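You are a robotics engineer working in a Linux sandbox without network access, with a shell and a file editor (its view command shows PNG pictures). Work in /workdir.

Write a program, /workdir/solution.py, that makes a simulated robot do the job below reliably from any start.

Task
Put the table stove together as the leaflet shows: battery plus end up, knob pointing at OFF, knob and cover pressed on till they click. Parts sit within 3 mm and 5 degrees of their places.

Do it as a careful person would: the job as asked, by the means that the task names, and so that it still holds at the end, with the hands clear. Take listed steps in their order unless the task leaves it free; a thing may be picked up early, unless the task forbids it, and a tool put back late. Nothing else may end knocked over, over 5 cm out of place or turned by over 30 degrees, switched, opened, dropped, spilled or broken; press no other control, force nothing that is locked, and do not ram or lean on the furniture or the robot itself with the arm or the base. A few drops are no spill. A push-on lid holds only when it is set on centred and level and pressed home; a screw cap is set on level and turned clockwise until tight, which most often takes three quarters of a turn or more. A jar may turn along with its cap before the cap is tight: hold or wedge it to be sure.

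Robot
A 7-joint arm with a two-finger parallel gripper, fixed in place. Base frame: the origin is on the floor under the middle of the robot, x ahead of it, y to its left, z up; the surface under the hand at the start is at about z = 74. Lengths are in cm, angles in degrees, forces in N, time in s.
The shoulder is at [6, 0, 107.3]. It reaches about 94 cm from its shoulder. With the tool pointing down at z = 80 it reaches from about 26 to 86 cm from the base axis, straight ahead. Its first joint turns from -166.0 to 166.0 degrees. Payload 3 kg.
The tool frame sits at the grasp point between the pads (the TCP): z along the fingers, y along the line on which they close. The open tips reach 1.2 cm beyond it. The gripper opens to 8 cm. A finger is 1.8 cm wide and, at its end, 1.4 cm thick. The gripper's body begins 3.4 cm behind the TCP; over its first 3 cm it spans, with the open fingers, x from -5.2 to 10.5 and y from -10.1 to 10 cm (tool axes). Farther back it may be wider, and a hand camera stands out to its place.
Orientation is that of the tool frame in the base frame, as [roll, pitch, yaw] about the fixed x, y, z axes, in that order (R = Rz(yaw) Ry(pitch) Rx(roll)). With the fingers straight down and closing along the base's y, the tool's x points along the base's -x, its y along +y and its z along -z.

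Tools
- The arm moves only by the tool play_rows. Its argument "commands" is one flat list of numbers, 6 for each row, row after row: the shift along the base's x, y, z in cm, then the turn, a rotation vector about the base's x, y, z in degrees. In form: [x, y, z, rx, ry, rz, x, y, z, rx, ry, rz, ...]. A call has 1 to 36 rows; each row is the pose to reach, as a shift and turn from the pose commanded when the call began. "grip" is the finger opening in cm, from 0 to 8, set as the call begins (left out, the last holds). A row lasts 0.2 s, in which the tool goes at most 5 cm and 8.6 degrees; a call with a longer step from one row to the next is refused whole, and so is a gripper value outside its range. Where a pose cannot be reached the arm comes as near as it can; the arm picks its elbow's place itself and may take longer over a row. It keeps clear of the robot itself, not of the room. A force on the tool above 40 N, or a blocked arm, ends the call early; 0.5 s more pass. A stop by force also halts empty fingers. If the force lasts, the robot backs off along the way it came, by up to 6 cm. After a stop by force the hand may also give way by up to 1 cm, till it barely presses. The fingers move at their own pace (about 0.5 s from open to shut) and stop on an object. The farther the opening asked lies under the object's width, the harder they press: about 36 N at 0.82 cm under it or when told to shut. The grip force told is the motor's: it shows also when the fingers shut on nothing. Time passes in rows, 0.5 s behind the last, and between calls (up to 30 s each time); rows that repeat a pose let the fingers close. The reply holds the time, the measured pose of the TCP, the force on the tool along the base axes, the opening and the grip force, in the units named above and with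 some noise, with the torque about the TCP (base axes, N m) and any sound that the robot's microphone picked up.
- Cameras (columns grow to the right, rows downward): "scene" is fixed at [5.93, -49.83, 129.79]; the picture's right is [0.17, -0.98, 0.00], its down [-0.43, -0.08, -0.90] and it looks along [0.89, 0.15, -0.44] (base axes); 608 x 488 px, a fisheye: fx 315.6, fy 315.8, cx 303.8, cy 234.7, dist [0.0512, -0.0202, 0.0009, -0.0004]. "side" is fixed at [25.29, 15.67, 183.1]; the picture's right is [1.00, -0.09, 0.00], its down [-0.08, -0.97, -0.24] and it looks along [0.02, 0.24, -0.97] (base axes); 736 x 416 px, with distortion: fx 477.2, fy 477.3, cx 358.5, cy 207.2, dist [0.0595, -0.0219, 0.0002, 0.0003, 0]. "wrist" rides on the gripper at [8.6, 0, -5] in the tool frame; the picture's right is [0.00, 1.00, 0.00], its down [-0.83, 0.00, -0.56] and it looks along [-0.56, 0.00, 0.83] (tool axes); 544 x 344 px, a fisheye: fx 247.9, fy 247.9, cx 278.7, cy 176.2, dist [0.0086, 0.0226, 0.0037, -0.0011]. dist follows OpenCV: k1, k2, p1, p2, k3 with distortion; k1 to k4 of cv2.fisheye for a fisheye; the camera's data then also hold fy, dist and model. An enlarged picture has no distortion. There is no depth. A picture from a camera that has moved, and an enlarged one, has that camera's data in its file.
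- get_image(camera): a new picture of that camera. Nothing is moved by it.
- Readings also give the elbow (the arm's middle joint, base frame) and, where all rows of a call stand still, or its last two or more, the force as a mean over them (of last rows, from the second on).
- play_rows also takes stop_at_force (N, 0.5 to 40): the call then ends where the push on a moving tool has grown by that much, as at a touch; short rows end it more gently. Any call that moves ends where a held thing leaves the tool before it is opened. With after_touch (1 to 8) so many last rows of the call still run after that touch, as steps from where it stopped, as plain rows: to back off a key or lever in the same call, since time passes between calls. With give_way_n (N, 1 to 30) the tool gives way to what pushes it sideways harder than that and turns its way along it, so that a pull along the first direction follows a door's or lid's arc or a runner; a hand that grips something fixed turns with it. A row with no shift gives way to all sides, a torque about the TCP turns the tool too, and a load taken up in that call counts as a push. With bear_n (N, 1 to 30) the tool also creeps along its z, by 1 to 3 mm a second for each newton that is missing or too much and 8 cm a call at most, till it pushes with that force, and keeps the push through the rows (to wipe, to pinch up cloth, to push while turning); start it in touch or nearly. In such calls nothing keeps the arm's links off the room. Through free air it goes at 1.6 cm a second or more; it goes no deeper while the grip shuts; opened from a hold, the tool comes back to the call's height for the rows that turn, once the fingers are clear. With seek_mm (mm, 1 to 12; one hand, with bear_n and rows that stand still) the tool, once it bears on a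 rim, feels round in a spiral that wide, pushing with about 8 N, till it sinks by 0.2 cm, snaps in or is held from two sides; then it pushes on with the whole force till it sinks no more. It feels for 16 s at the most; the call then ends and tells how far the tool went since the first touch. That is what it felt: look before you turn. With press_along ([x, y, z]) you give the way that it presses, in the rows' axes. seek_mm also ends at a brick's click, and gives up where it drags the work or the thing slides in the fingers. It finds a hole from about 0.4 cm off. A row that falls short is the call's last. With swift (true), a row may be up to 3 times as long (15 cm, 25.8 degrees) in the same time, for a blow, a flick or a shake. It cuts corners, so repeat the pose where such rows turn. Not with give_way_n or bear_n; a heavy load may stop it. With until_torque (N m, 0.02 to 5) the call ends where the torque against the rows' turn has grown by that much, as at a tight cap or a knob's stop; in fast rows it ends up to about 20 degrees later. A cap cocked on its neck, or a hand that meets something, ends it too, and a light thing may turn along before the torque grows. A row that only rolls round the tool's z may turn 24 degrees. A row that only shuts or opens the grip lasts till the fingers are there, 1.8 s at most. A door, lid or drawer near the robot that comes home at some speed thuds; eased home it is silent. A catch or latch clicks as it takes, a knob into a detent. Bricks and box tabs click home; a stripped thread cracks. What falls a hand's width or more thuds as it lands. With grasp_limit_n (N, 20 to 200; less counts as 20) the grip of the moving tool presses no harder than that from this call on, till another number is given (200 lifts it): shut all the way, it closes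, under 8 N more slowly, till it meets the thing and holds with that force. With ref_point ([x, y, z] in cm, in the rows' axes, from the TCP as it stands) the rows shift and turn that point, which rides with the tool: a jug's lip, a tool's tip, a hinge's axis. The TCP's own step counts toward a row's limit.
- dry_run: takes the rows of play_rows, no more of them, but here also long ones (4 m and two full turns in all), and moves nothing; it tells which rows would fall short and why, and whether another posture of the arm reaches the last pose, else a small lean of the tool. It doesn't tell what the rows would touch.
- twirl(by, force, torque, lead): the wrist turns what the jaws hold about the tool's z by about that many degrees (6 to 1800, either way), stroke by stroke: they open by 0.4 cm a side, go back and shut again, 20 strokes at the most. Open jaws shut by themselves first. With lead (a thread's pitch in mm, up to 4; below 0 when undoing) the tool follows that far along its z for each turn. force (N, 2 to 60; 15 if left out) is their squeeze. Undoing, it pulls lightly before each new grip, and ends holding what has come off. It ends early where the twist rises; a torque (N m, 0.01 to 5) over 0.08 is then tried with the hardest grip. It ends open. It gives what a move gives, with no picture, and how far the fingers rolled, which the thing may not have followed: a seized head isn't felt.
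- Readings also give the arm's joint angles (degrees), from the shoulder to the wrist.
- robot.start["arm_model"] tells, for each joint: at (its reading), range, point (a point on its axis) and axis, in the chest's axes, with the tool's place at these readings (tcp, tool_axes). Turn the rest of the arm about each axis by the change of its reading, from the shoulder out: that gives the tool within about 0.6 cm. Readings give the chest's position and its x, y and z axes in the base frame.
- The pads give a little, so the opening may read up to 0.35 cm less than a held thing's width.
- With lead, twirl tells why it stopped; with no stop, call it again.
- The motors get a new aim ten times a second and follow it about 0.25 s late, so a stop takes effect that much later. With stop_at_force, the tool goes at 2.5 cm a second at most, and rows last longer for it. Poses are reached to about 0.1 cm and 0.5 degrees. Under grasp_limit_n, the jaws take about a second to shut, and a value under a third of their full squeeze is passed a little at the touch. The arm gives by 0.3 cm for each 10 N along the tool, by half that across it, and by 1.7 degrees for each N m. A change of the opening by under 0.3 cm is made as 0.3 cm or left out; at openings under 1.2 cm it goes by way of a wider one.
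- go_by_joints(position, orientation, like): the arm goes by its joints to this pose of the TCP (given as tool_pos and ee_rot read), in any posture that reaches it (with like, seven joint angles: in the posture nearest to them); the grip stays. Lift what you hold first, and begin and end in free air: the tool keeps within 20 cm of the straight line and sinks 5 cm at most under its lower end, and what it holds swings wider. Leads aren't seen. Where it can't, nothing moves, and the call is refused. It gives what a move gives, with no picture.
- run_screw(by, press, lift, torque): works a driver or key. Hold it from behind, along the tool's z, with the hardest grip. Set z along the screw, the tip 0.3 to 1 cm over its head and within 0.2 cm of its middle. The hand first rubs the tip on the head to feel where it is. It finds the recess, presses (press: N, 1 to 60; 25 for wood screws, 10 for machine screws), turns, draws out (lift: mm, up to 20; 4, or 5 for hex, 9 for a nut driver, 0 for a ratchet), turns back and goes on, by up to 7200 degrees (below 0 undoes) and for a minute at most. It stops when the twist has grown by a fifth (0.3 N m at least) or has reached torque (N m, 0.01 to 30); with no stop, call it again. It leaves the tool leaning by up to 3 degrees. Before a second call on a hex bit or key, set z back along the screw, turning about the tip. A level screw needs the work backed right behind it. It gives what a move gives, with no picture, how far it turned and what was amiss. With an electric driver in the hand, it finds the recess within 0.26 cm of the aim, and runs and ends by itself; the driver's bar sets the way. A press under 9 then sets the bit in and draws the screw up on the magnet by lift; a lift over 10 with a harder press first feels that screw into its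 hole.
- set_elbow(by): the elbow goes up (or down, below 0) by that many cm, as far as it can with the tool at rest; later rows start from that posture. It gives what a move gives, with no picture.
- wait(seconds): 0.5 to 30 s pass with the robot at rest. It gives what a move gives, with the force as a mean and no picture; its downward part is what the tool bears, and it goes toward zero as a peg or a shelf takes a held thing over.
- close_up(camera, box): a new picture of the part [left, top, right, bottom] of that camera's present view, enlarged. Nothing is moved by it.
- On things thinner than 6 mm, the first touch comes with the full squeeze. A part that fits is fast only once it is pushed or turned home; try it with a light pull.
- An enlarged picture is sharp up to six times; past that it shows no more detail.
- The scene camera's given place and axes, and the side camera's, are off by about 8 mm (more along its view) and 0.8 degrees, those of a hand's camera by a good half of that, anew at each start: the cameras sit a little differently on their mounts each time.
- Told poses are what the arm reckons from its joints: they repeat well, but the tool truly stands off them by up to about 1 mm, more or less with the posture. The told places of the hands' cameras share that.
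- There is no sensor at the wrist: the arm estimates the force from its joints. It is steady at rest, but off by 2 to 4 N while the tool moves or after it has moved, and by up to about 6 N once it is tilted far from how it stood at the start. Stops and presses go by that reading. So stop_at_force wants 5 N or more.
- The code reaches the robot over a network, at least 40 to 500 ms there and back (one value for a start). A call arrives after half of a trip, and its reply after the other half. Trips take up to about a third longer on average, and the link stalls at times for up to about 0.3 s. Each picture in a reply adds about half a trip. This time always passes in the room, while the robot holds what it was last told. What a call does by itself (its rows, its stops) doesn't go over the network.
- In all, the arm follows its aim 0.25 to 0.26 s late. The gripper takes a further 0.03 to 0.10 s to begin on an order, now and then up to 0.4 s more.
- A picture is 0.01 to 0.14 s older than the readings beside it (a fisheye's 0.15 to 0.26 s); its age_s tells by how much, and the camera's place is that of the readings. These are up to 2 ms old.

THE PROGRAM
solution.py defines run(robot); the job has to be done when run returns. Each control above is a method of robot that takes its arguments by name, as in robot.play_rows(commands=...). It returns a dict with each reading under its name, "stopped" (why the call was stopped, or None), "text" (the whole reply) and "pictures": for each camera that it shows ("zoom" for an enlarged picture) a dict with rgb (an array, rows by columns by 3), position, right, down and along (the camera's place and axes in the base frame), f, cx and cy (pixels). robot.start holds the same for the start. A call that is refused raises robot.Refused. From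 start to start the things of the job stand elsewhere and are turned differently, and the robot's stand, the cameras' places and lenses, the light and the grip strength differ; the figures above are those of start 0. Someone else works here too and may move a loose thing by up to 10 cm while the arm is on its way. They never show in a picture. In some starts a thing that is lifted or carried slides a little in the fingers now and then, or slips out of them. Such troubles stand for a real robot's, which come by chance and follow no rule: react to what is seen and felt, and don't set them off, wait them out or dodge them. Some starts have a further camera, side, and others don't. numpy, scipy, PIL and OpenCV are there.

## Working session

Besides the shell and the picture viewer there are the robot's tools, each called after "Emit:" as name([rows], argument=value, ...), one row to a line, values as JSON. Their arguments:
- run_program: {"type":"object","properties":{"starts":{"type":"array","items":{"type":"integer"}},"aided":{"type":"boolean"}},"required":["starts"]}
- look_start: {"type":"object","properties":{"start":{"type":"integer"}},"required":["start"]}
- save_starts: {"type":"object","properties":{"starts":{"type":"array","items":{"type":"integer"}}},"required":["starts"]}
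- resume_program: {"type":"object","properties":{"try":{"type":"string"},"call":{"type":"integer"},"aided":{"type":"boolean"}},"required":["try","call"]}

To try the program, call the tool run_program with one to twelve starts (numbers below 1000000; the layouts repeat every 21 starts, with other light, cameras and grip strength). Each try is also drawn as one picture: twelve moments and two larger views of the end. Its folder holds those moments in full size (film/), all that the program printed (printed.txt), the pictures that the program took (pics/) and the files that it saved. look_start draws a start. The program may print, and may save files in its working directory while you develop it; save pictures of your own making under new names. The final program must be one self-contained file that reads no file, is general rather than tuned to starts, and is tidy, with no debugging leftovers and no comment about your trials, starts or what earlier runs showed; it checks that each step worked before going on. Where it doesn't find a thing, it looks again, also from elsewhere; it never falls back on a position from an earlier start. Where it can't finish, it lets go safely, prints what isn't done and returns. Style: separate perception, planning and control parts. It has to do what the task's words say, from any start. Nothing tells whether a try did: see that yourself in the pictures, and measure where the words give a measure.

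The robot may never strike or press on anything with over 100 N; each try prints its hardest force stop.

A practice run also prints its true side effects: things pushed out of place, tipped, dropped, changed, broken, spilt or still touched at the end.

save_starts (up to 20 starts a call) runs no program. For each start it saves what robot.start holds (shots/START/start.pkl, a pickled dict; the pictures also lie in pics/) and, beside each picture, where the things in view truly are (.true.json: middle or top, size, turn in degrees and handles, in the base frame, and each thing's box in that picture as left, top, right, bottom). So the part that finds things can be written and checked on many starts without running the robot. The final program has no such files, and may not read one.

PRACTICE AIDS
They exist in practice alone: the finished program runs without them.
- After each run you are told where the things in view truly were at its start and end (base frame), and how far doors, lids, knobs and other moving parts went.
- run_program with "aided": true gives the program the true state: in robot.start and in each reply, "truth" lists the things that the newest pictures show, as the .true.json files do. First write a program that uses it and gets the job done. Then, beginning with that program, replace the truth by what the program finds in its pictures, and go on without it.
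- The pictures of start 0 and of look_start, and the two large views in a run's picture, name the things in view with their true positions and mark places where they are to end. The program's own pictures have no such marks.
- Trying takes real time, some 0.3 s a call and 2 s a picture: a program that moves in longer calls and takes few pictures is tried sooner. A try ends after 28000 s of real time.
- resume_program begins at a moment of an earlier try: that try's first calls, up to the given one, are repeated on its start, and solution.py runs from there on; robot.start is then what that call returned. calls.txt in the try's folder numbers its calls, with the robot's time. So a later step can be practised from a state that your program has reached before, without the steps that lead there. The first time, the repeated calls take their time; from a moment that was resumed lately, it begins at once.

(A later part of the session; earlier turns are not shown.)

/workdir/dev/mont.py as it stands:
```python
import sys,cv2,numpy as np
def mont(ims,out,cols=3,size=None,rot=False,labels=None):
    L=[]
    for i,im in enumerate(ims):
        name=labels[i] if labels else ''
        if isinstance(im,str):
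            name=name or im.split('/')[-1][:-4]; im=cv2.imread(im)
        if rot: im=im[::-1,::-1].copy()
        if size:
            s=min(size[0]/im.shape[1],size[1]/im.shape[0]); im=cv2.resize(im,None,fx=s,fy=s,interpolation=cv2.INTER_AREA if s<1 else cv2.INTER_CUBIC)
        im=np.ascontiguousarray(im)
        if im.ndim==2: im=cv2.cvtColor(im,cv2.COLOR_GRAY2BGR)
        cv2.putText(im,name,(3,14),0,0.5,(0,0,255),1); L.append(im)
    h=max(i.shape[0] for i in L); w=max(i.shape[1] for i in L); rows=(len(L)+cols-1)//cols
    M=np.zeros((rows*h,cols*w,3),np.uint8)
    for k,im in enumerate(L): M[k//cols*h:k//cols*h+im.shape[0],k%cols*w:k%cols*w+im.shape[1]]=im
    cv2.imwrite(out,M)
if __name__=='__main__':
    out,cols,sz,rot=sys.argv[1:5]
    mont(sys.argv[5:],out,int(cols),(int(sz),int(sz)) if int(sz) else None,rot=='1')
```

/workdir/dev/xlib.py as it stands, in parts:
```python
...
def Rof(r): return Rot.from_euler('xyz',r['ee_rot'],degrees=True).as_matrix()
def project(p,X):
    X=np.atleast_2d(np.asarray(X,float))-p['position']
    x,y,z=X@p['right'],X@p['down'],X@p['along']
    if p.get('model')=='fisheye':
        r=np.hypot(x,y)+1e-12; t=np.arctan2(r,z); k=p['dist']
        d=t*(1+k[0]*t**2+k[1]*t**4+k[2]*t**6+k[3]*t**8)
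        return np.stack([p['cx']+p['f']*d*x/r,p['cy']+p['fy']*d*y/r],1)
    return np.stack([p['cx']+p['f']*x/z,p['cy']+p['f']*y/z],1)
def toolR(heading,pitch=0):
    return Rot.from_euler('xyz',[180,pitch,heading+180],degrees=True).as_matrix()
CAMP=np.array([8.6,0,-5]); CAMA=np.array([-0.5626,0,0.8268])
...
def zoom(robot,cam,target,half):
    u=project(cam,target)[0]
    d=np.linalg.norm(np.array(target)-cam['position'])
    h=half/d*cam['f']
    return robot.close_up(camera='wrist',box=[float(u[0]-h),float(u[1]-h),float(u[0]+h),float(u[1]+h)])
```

View /workdir/tmp/leaf.png

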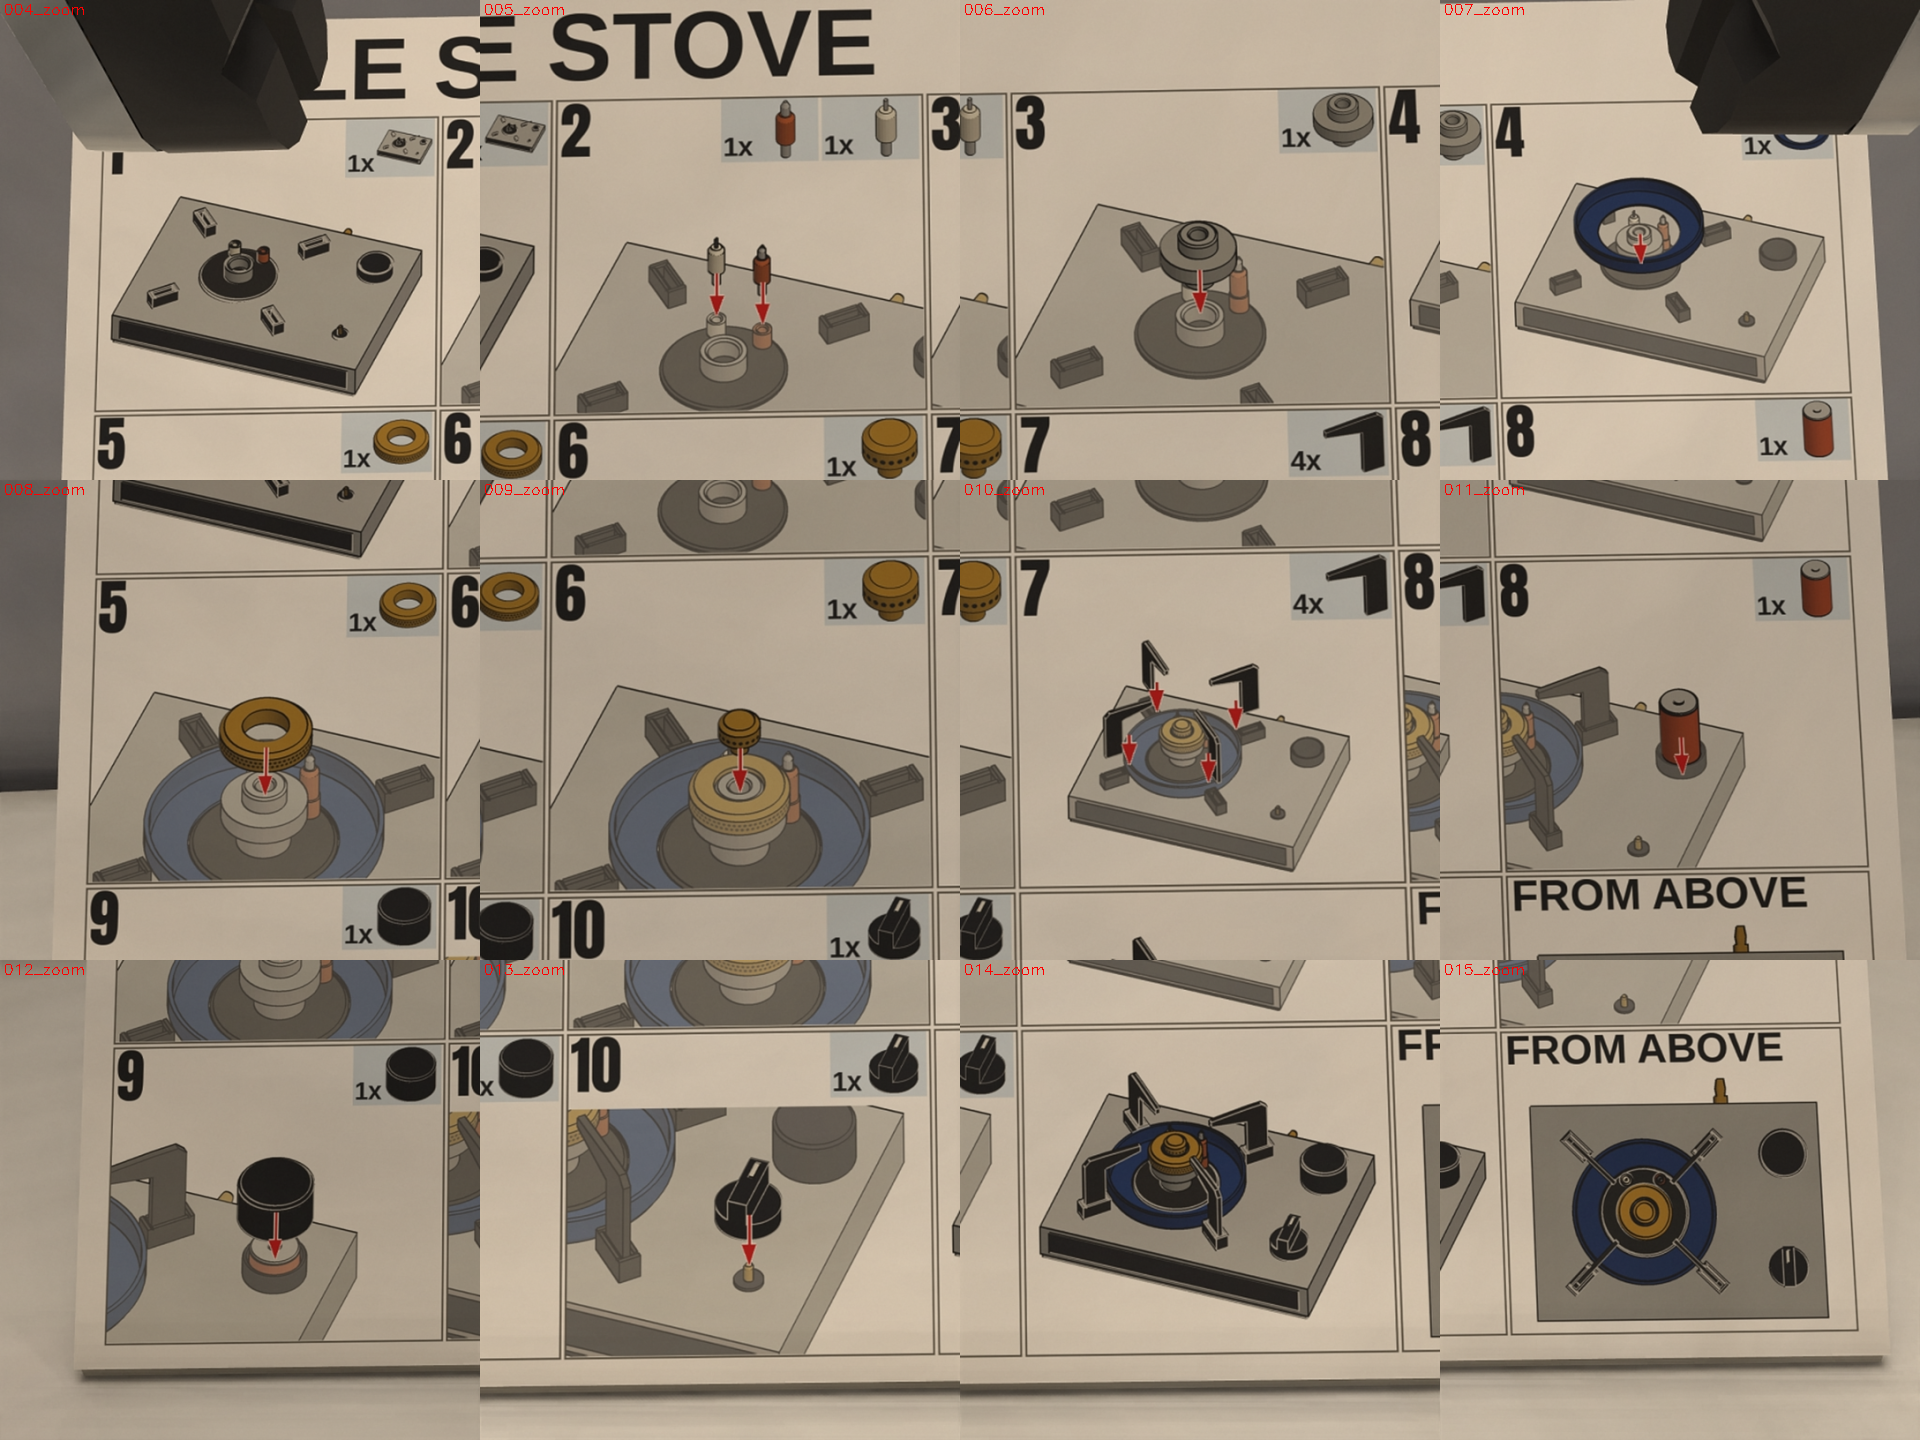

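View /workdir/tmp/parts.png

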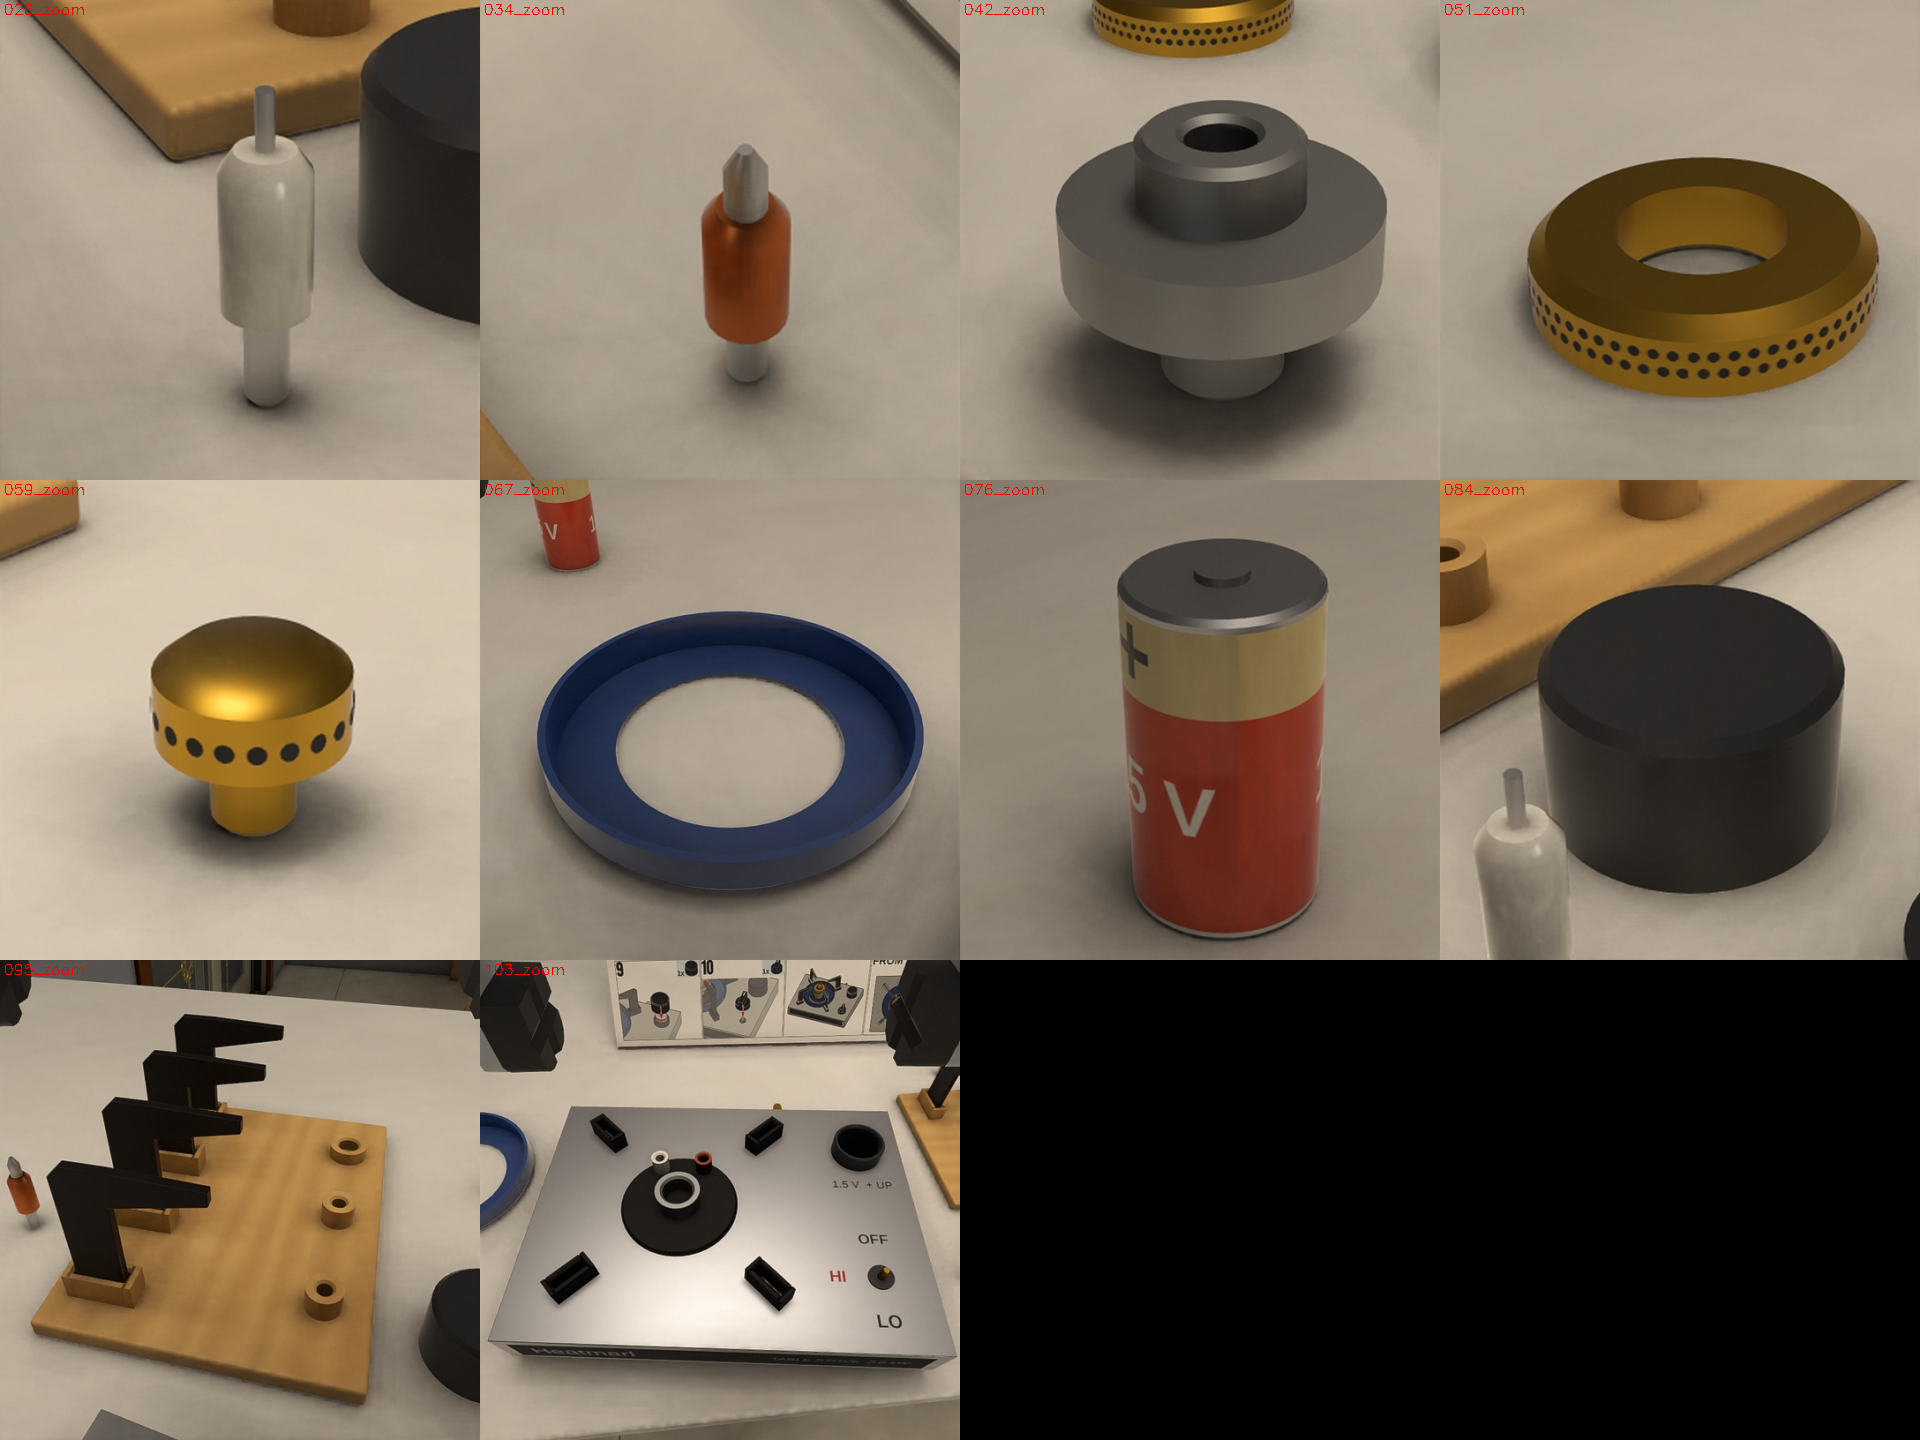

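```bash
cd /workdir; cat >> dev/xlib.py <<'E'
class Rec:
    def __init__(s,robot):
        s.r=robot; s.start=robot.start; s.Refused=robot.Refused; s.log=[]; s.last=robot.start; s.n=0
        os.makedirs('my',exist_ok=True)
    def __getattr__(s,name):
        def f(**k):
            r=getattr(s.r,name)(**k); s.n+=1
            if 'tool_pos' in r: s.last=r
            e={a:b for a,b in r.items() if a!='pictures'}; e['call']=name; e['args']=k; e['n']=s.n
            for c,p in r['pictures'].items():
                e['pic']={a:b for a,b in p.items() if a!='rgb'}; e['pic']['file']=os.path.abspath(f'my/{s.n:03d}.png'); e['tag']=s.__dict__.get('tag')
                cv2.imwrite(e['pic']['file'],p['rgb'][...,::-1])
                for a in('tool_pos','ee_rot','gripper_width','joint angles'): e[a]=s.last[a]
            with open('log.pkl','ab') as fh: pickle.dump(e,fh)
            return r
        return f
class Kin:
    def __init__(s,st):
        m=st['arm_model']; s.q0=np.array(m['at']); s.rng=np.array(m['range']); c=np.array(st['chest position'])
        s.p=np.array(m['point'])+c; s.a=np.array(m['axis']); s.a/=np.linalg.norm(s.a,axis=1)[:,None]; s.t=np.array(m['tcp'])+c; s.R=np.array(m['tool_axes']).T
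    def fk(s,q):
        R=np.eye(3); t=np.zeros(3); A=[];P=[]
        for i in range(7):
            A.append(R@s.a[i]); P.append(R@s.p[i]+t)
            Ri=Rot.from_rotvec(s.a[i]*np.radians(q[i]-s.q0[i])).as_matrix()
            t=t+R@(s.p[i]-Ri@s.p[i]); R=R@Ri
        return R@s.t+t,R@s.R,np.array(A),np.array(P)
    def ik(s,pos,R):
        az=np.degrees(np.arctan2(pos[1],pos[0]-6)); hd=np.degrees(np.arctan2(-R[0,1],R[1,1]))
        q=np.array([az,10,0,120,0,40,(az-hd+225)%360-225.])
        for it in range(100):
            p,Rq,A,P=s.fk(q)
            e=np.r_[(pos-p)/30,Rot.from_matrix(R@Rq.T).as_rotvec()]
            J=np.vstack([np.cross(A,p-P).T/30,A.T]); J[:,2]=0
            q=np.clip(q+np.degrees(J.T@np.linalg.solve(J@J.T+1e-2*np.eye(6),e)),s.rng[:,0],s.rng[:,1])
        return q,np.linalg.norm(e)
def goto(robot,K,pos,R):
    q,e=K.ik(np.array(pos,float),R)
    if e>0.01: print('ik',e,q.round())
    r=robot.go_by_joints(position=list(map(float,pos)),orientation=Rot.from_matrix(R).as_euler('xyz',degrees=True).tolist(),like=q.tolist())
    return robot.wait(seconds=0.5)
def look(robot,K,target,heading,pitch,dist):
    R=toolR(heading,pitch)
    return goto(robot,K,np.array(target)-R@CAMA*dist-R@CAMP,R)
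def camof(robot):
    st=robot.start; p=st['pictures']['wrist']; R0=Rof(st); R=Rof(robot.last); D=R@R0.T
    c=dict(p); c['position']=np.array(robot.last['tool_pos'])+D@(p['position']-st['tool_pos'])
    for k in('right','down','along'): c[k]=D@p[k]
    return c
E
cat dev/xlib.py > solution.py; cat >> solution.py <<'E'
def run(robot):
    robot=Rec(robot); K=Kin(robot.start)
    T={}
    for t in robot.start['truth']: T.setdefault(t['name'],[]).append(t)
    side=robot.start['pictures']['side']; C=side['position']
    goto(robot,K,[45,30,115],toolR(35,0))
    P=np.array([58,32,118.]); v=(P-C)/np.linalg.norm(P-C)
    z=np.array([np.cos(.55),np.sin(.55),0]); z-=v*(z@v); z/=np.linalg.norm(z)
    for name,x in (('yz',v),('xz',np.cross(v,z)),('yz2',-v)):
        R=np.column_stack([x,np.cross(z,x),z])
        try:
            r=robot.go_by_joints(position=(P+z*4).tolist(),orientation=Rot.from_matrix(R).as_euler('xyz',degrees=True).tolist()); robot.wait(seconds=0.5)
        except robot.Refused as e: print(name,e); continue
        robot.tag='hand'+name
        for cen,h in ((P-z*6,125),(P+z*1,45)):
            u=project(side,cen)[0]
            robot.close_up(camera='side',box=[u[0]-h,u[1]-h,u[0]+h,u[1]+h])
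    goto(robot,K,[45,30,115],toolR(35,0))
    c=np.array([31.5,39.6,78]); a=np.radians(-52); ex=np.array([np.cos(a),np.sin(a),0]); ey=np.array([-ex[1],ex[0],0]); c=c-ey*1.3
    for hd,pitch,d in ((45,0,30),(-40,0,28),(135,0,28),(220,-10,27),(225,-34,26),(100,-25,25),(-10,-20,25)):
        try: r=look(robot,K,c,hd,pitch,d)
        except robot.Refused as e: print(hd,e); continue
        print(hd,r['tool_pos'],r['joint angles'])
        robot.tag='stove'; cam=camof(robot)
        robot.get_image(camera='wrist')
        zoom(robot,cam,c,15)
        zoom(robot,cam,c-ex*3.5+[0,0,1.5],5)
        zoom(robot,cam,c+ex*11-ey*5.5+[0,0,.5],3)
        zoom(robot,cam,c+ex*7+ey*6+[0,0,.5],6)
    robot.tag='fingers'
    for g in (8,4,1.2,0):
        robot.play_rows(commands=[0]*6,grip=g); robot.wait(seconds=0.5)
        robot.get_image(camera='wrist')
        robot.close_up(camera='wrist',box=[130,220,430,344] if g>5 else [190,220,370,344])
E
```

```text
(no output)
```

Emit:
run_program(starts=[0], aided=true)

```text
start 0: the program ran to its end; ended at 45 s after 72 calls; force stops 0; side effects: none; picture: runs/006_start0/film.png
truly, at the start (base frame, cm): table stove middle [31.5, 39.6, 77.5], turned -52.0 degrees; igniter middle [40.1, 20.7, 76.2], turned 52.0 degrees; flame probe middle [63.6, 33.1, 76.4], turned -123.0 degrees; burner head middle [5.0, 50.9, 76.3], turned 6.0 degrees; flame ring middle [4.3, 68.2, 74.7], turned 175.0 degrees; centre cap middle [51.3, 7.6, 75.2], turned -39.0 degrees; drip pan middle [18.7, 63.3, 75.0], turned -43.0 degrees; support fin middle [54.7, 29.9, 78.7], turned 45.0 degrees; support fin middle [58.3, 26.3, 78.7], turned 45.0 degrees; support fin middle [61.8, 22.8, 78.7], turned 45.0 degrees; support fin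 middle [65.4, 19.3, 78.7], turned 45.0 degrees; battery middle [15.5, 83.0, 77.1], turned -170.0 degrees; battery cover middle [45.3, 18.4, 75.4], turned 140.0 degrees; stove knob middle [40.2, 13.5, 75.4], turned -111.0 degrees; parts stand middle [58.2, 22.7, 75.2], turned -45.0 degrees; leaflet middle [63.8, 57.0, 87.3], turned -49.0 degrees
truly, at the end (base frame, cm): table stove middle [31.5, 39.6, 77.5], turned -52.0 degrees; igniter middle [40.1, 20.7, 76.2], turned 52.0 degrees; flame probe middle [63.6, 33.1, 76.4], turned -123.0 degrees; burner head middle [5.0, 50.9, 76.3], turned 6.0 degrees; flame ring middle [4.3, 68.2, 74.7], turned 175.0 degrees; centre cap middle [51.3, 7.6, 75.2], turned -39.0 degrees; drip pan middle [18.7, 63.3, 75.0], turned -43.0 degrees; support fin middle [54.7, 29.9, 78.7], turned 45.0 degrees; support fin middle [58.3, 26.3, 78.7], turned 45.0 degrees; support fin middle [61.8, 22.8, 78.7], turned 45.0 degrees; support fin middle [65.4, 19.3, 78.7], turned 45.0 degrees; battery middle [15.5, 83.0, 77.1], turned -170.0 degrees; battery cover middle [45.3, 18.4, 75.4], turned 140.0 degrees; stove knob middle [40.2, 13.5, 75.4], turned -111.0 degrees; parts stand middle [58.2, 22.7, 75.2], turned -45.0 degrees; leaflet middle [63.8, 57.0, 87.3], turned -49.0 degrees
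yz it found no way there; nothing moved
xz it found no way there; nothing moved
yz2 it found no way there; nothing moved
45 [24.61, 32.94, 97.82] [58.9, -21.6, 1.7, 156.4, 0.7, 45.4, 15.3]
-40 [25.01, 43.35, 96.15] [60.8, -3.4, 5.6, 140.4, 0.6, 43.0, 105.9]
135 [35.51, 33.71, 96.12] [49.9, -7.4, -1.1, 145.1, 0.1, 42.4, -86.2]
220 [33.13, 40.99, 96.17] [56.5, -3.7, 0.4, 143.8, -5.7, 30.6, -158.5]
225 [27.5, 35.82, 95.09] [44.8, -12.2, 2.7, 158.2, -93.2, 0.7, -84.5]
100 [30.17, 40.44, 94.48] [61.5, 8.2, 2.8, 125.9, -15.7, 67.6, -26.7]
-10 [30.67, 38.72, 94.6] [53.8, 0.8, -1.7, 136.6, 21.7, 54.5, 47.5]
```

```bash
cd /workdir; ls runs/006_start0/my | tr '\n' ' '; cd runs/006_start0/my; python3 /workdir/dev/mont.py /workdir/tmp/a.png 3 544 1 $(ls | sed -n '2,5p;8,9p;28,30p'); python3 /workdir/dev/mont.py /workdir/tmp/b.png 3 544 1 $(ls | tail -n 8 | sed -n '1,2p;4,6p;8p')
```

```text
007.png 008.png 009.png 010.png 011.png 014.png 015.png 016.png 017.png 018.png 021.png 022.png 023.png 024.png 025.png 028.png 029.png 030.png 031.png 032.png 035.png 036.png 037.png 038.png 039.png 042.png 043.png 044.png 045.png 046.png 049.png 050.png 051.png 052.png 053.png 056.png 057.png 060.png 061.png 064.png 065.png 068.png 069.png 
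```

View /workdir/tmp/a.png

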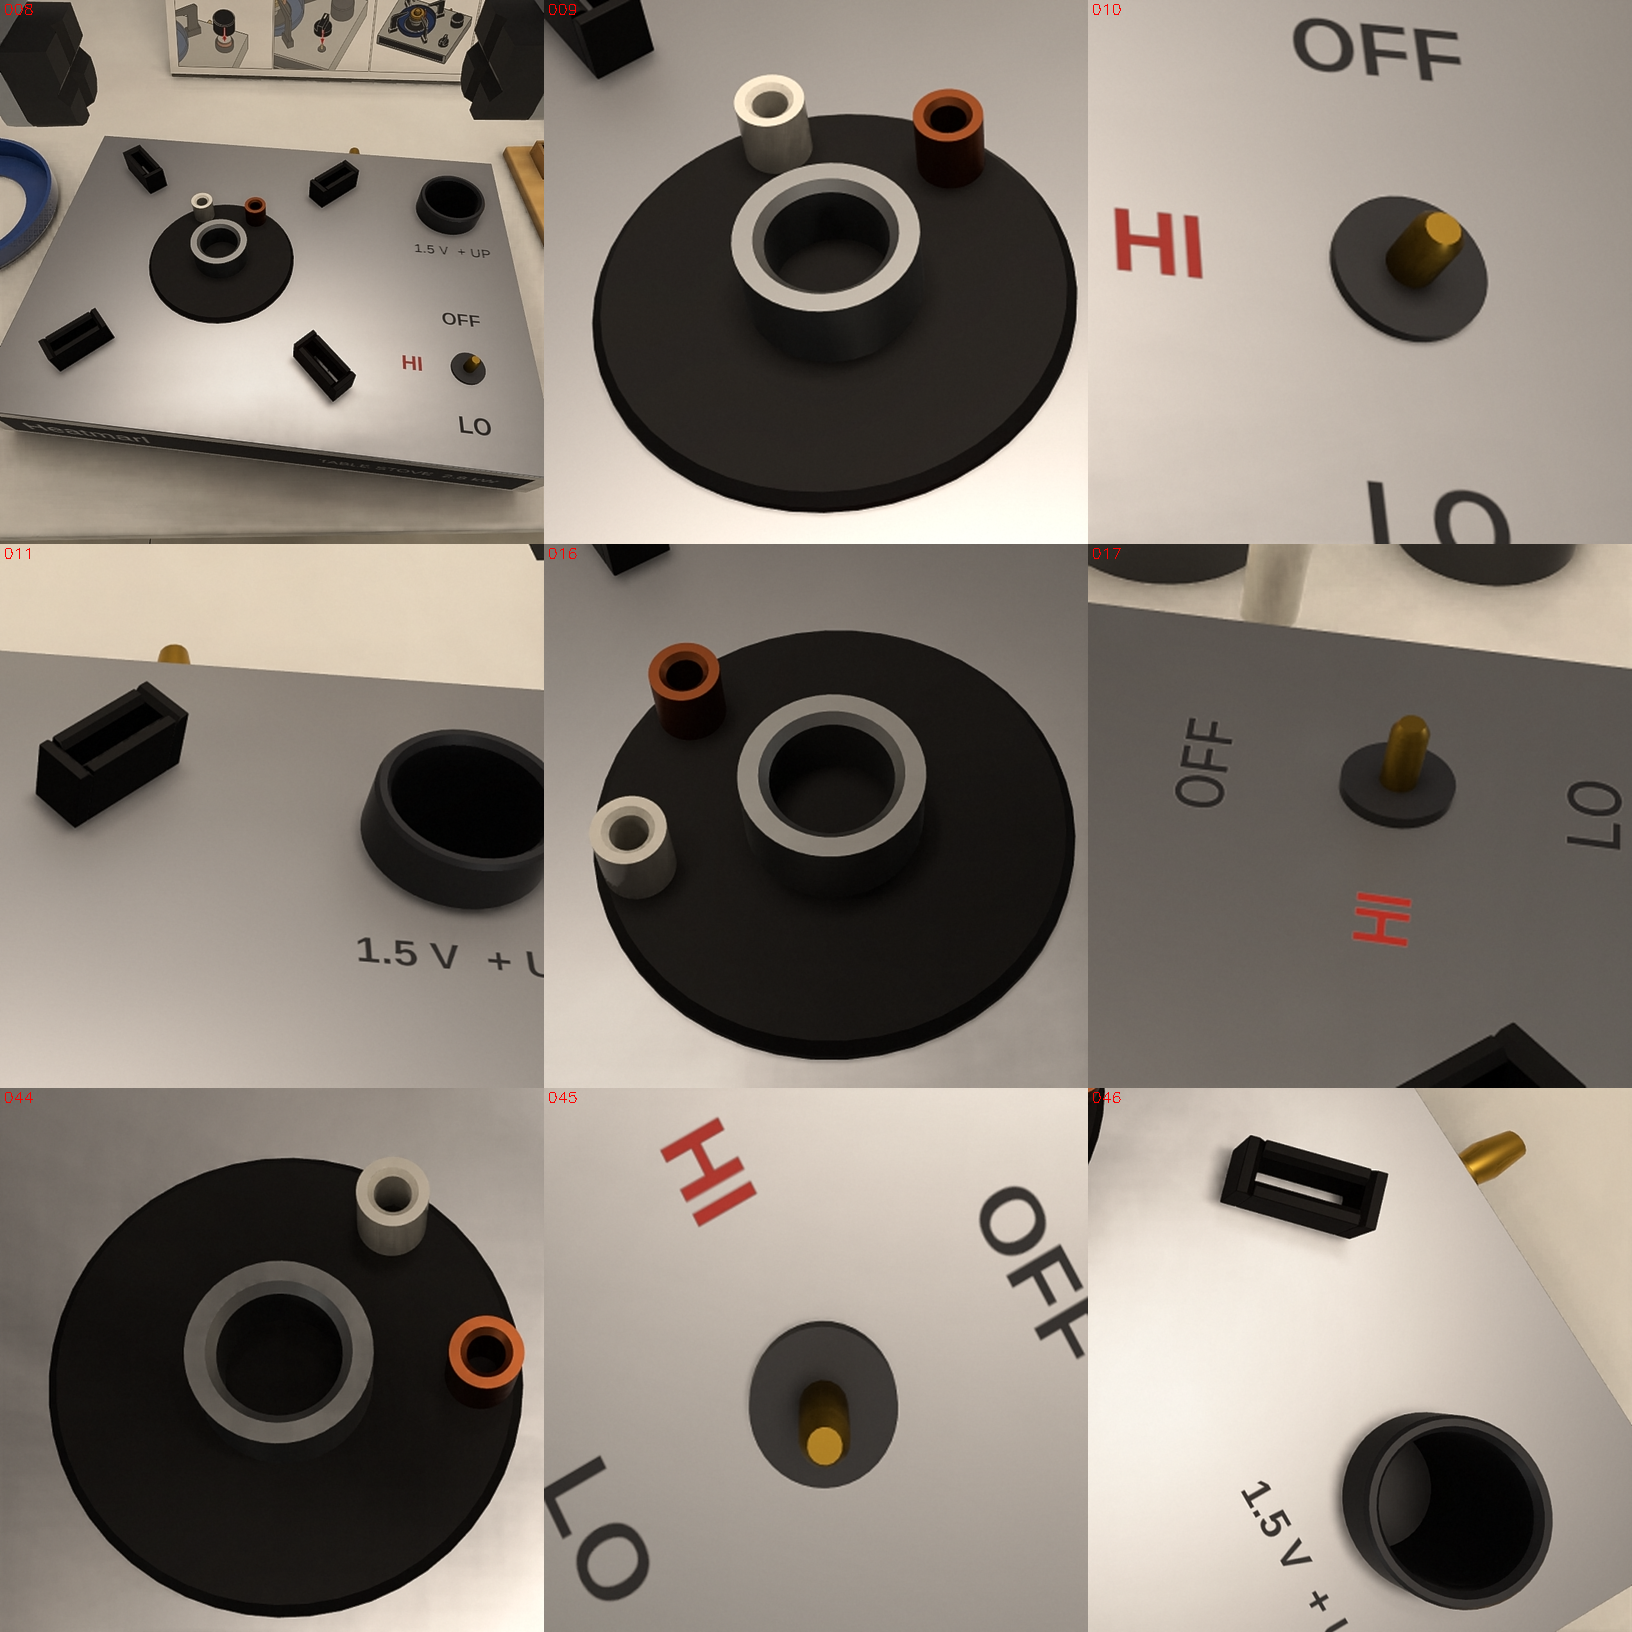

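View /workdir/tmp/b.png

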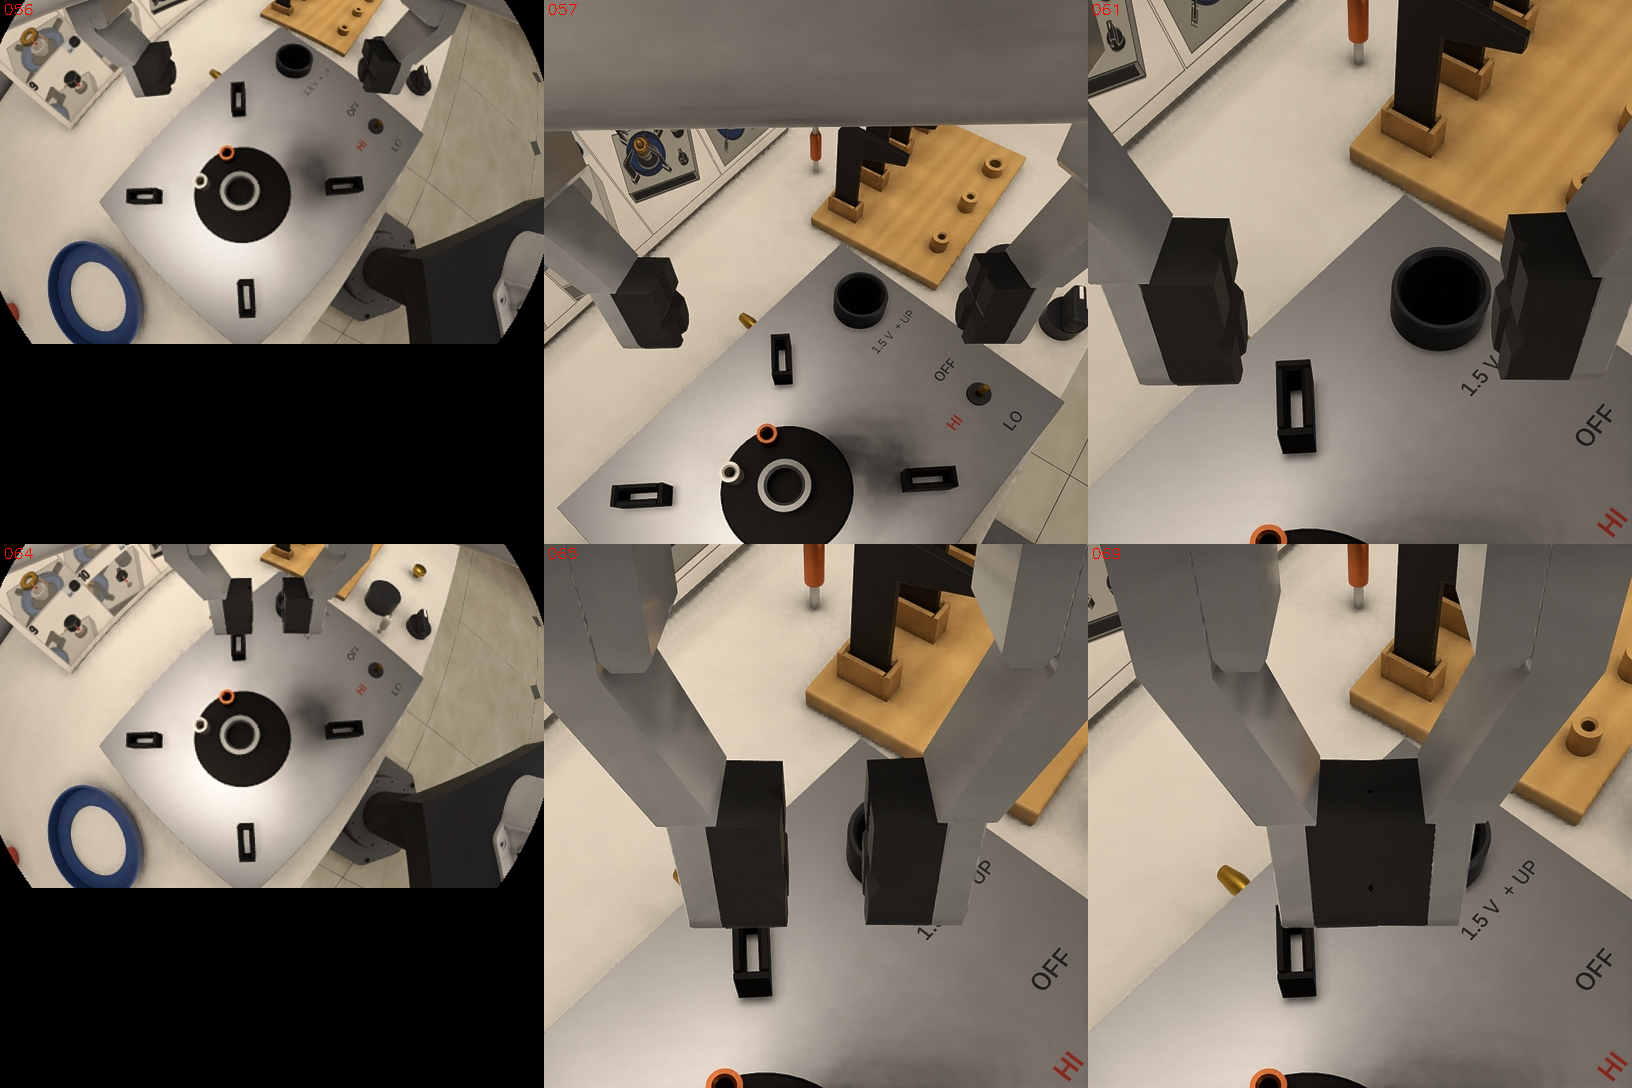

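```bash
cd /workdir; cat > dev/util.py <<'E'
import pickle,cv2,numpy as np,glob,json,sys
sys.path.insert(0,'/workdir/dev')
from mont import mont
np.set_printoptions(precision=3,suppress=True,linewidth=170)
def load(run):
    L=[]
    with open(glob.glob(f'/workdir/runs/{run}*/log.pkl')[0],'rb') as f:
        while True:
            try: L.append(pickle.load(f))
            except EOFError: break
    return L
def pic(e):
    p=dict(e['pic']); p['rgb']=cv2.imread(p['file'])[...,::-1].copy(); return p
def picfile(f):
    p={k:(np.array(v) if isinstance(v,list) else v) for k,v in json.load(open(f[:-4]+'.json')).items()}; p['rgb']=cv2.imread(f)[...,::-1].copy(); return p
def rect(p,o,ex,ey,xr,yr,res,grid=1):
    from xlib import project
    xs=np.arange(xr[0],xr[1],res); ys=np.arange(yr[1],yr[0],-res)
    X=np.asarray(o)+xs[None,:,None]*np.asarray(ex)+ys[:,None,None]*np.asarray(ey)
    u=project(p,X.reshape(-1,3)).reshape(len(ys),len(xs),2).astype(np.float32)
    im=cv2.remap(p['rgb'][...,::-1].copy(),u[...,0],u[...,1],cv2.INTER_CUBIC)
    im=(255*(im/255.)**0.6).astype(np.uint8)
    if grid:
        for x in np.arange(np.ceil(xr[0]),xr[1],grid):
            for y in np.arange(np.ceil(yr[0]),yr[1],grid):
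                cv2.circle(im,(int(round((x-xr[0])/res)),int(round((yr[1]-y)/res))),2 if (x%5==0 and y%5==0) else 1,(0,255,0) if (x%5==0 or y%5==0) else (255,0,0),-1)
    return im
E
python3 - <<'E'
import sys; sys.path.insert(0,'dev')
from util import *
from scipy.spatial.transform import Rotation as Rot
L={e['n']:e for e in load('006')}
c=np.array([31.5,39.6,78]); a=np.radians(-52); ex=np.array([np.cos(a),np.sin(a),0]); ey=np.array([-ex[1],ex[0],0]); c=c-ey*1.3
mont([rect(pic(L[n]),c,ex,ey,(-17,17),(-13,15),0.04) for n in (36,8,15,29)],'tmp/a.png',2)
for n,e in L.items():
    if 'pic' in e and (n%7==1 or n>54):
        p=e['pic']; R=Rot.from_euler('xyz',e['ee_rot'],degrees=True).as_matrix()
        print(n,R.T@(p['position']-e['tool_pos']),R.T@p['right'],R.T@p['along'],p['f'],p['cx'],p['cy'],np.round(e['args'].get('box',0)),e['gripper_width'])
E
```

```text
8 [ 8.479 -0.117 -4.905] [-0.     1.     0.001] [-0.561 -0.001  0.828] 453.4 268.9 273.0 [155.  51. 404. 300.] 8.0
15 [ 8.482  0.159 -4.91 ] [0.001 1.    0.   ] [-0.562  0.001  0.827] 410.1 269.6 274.5 [146.  41. 413. 309.] 8.0
22 [ 8.772 -0.155 -4.941] [ 0.001  1.    -0.001] [-0.561  0.001  0.828] 409.6 272.0 274.8 [145.  41. 412. 309.] 8.0
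29 [ 8.751  0.122 -4.902] [ 0.001  1.    -0.   ] [-0.562  0.001  0.827] 387.3 272.1 275.9 [140.  36. 417. 313.] 8.0
36 [ 8.664  0.134 -4.867] [ 0.001  1.    -0.001] [-0.562  0.001  0.827] 368.4 270.2 273.5 [136.  32. 423. 319.] 8.0
43 [ 8.61  -0.204 -4.912] [-0.  1.  0.] [-0.562 -0.001  0.827] 345.2 272.7 273.1 [129.  26. 428. 325.] 8.0
50 [ 8.407  0.059 -5.007] [-0.     1.     0.001] [-0.562 -0.001  0.827] 345.3 268.4 273.7 [131.  26. 430. 325.] 8.0
56 [ 8.405  0.049 -5.007] [-0.     1.     0.001] [-0.562 -0.001  0.827] 247.9 278.7 176.2 0 8.0
57 [ 8.405  0.049 -5.007] [-0.     1.     0.001] [-0.562 -0.001  0.827] 331.9 268.7 89.6 [130 220 430 344] 8.0
60 [ 8.405  0.049 -5.007] [-0.     1.     0.001] [-0.562 -0.001  0.827] 247.9 278.7 176.2 0 4.0
61 [ 8.405  0.049 -5.007] [-0.     1.     0.001] [-0.562 -0.001  0.827] 607.6 267.5 -36.4 [190 220 370 344] 4.0
64 [ 8.405  0.049 -5.007] [-0.     1.     0.001] [-0.562 -0.001  0.827] 247.9 278.7 176.2 0 1.2
65 [ 8.405  0.049 -5.007] [-0.     1.     0.001] [-0.562 -0.001  0.827] 607.6 267.5 -36.4 [190 220 370 344] 1.2
68 [ 8.405  0.049 -5.007] [-0.     1.     0.001] [-0.562 -0.001  0.827] 247.9 278.7 176.2 0 0.0
69 [ 8.405  0.049 -5.007] [-0.     1.     0.001] [-0.562 -0.001  0.827] 607.6 267.5 -36.4 [190 220 370 344] 0.0
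```

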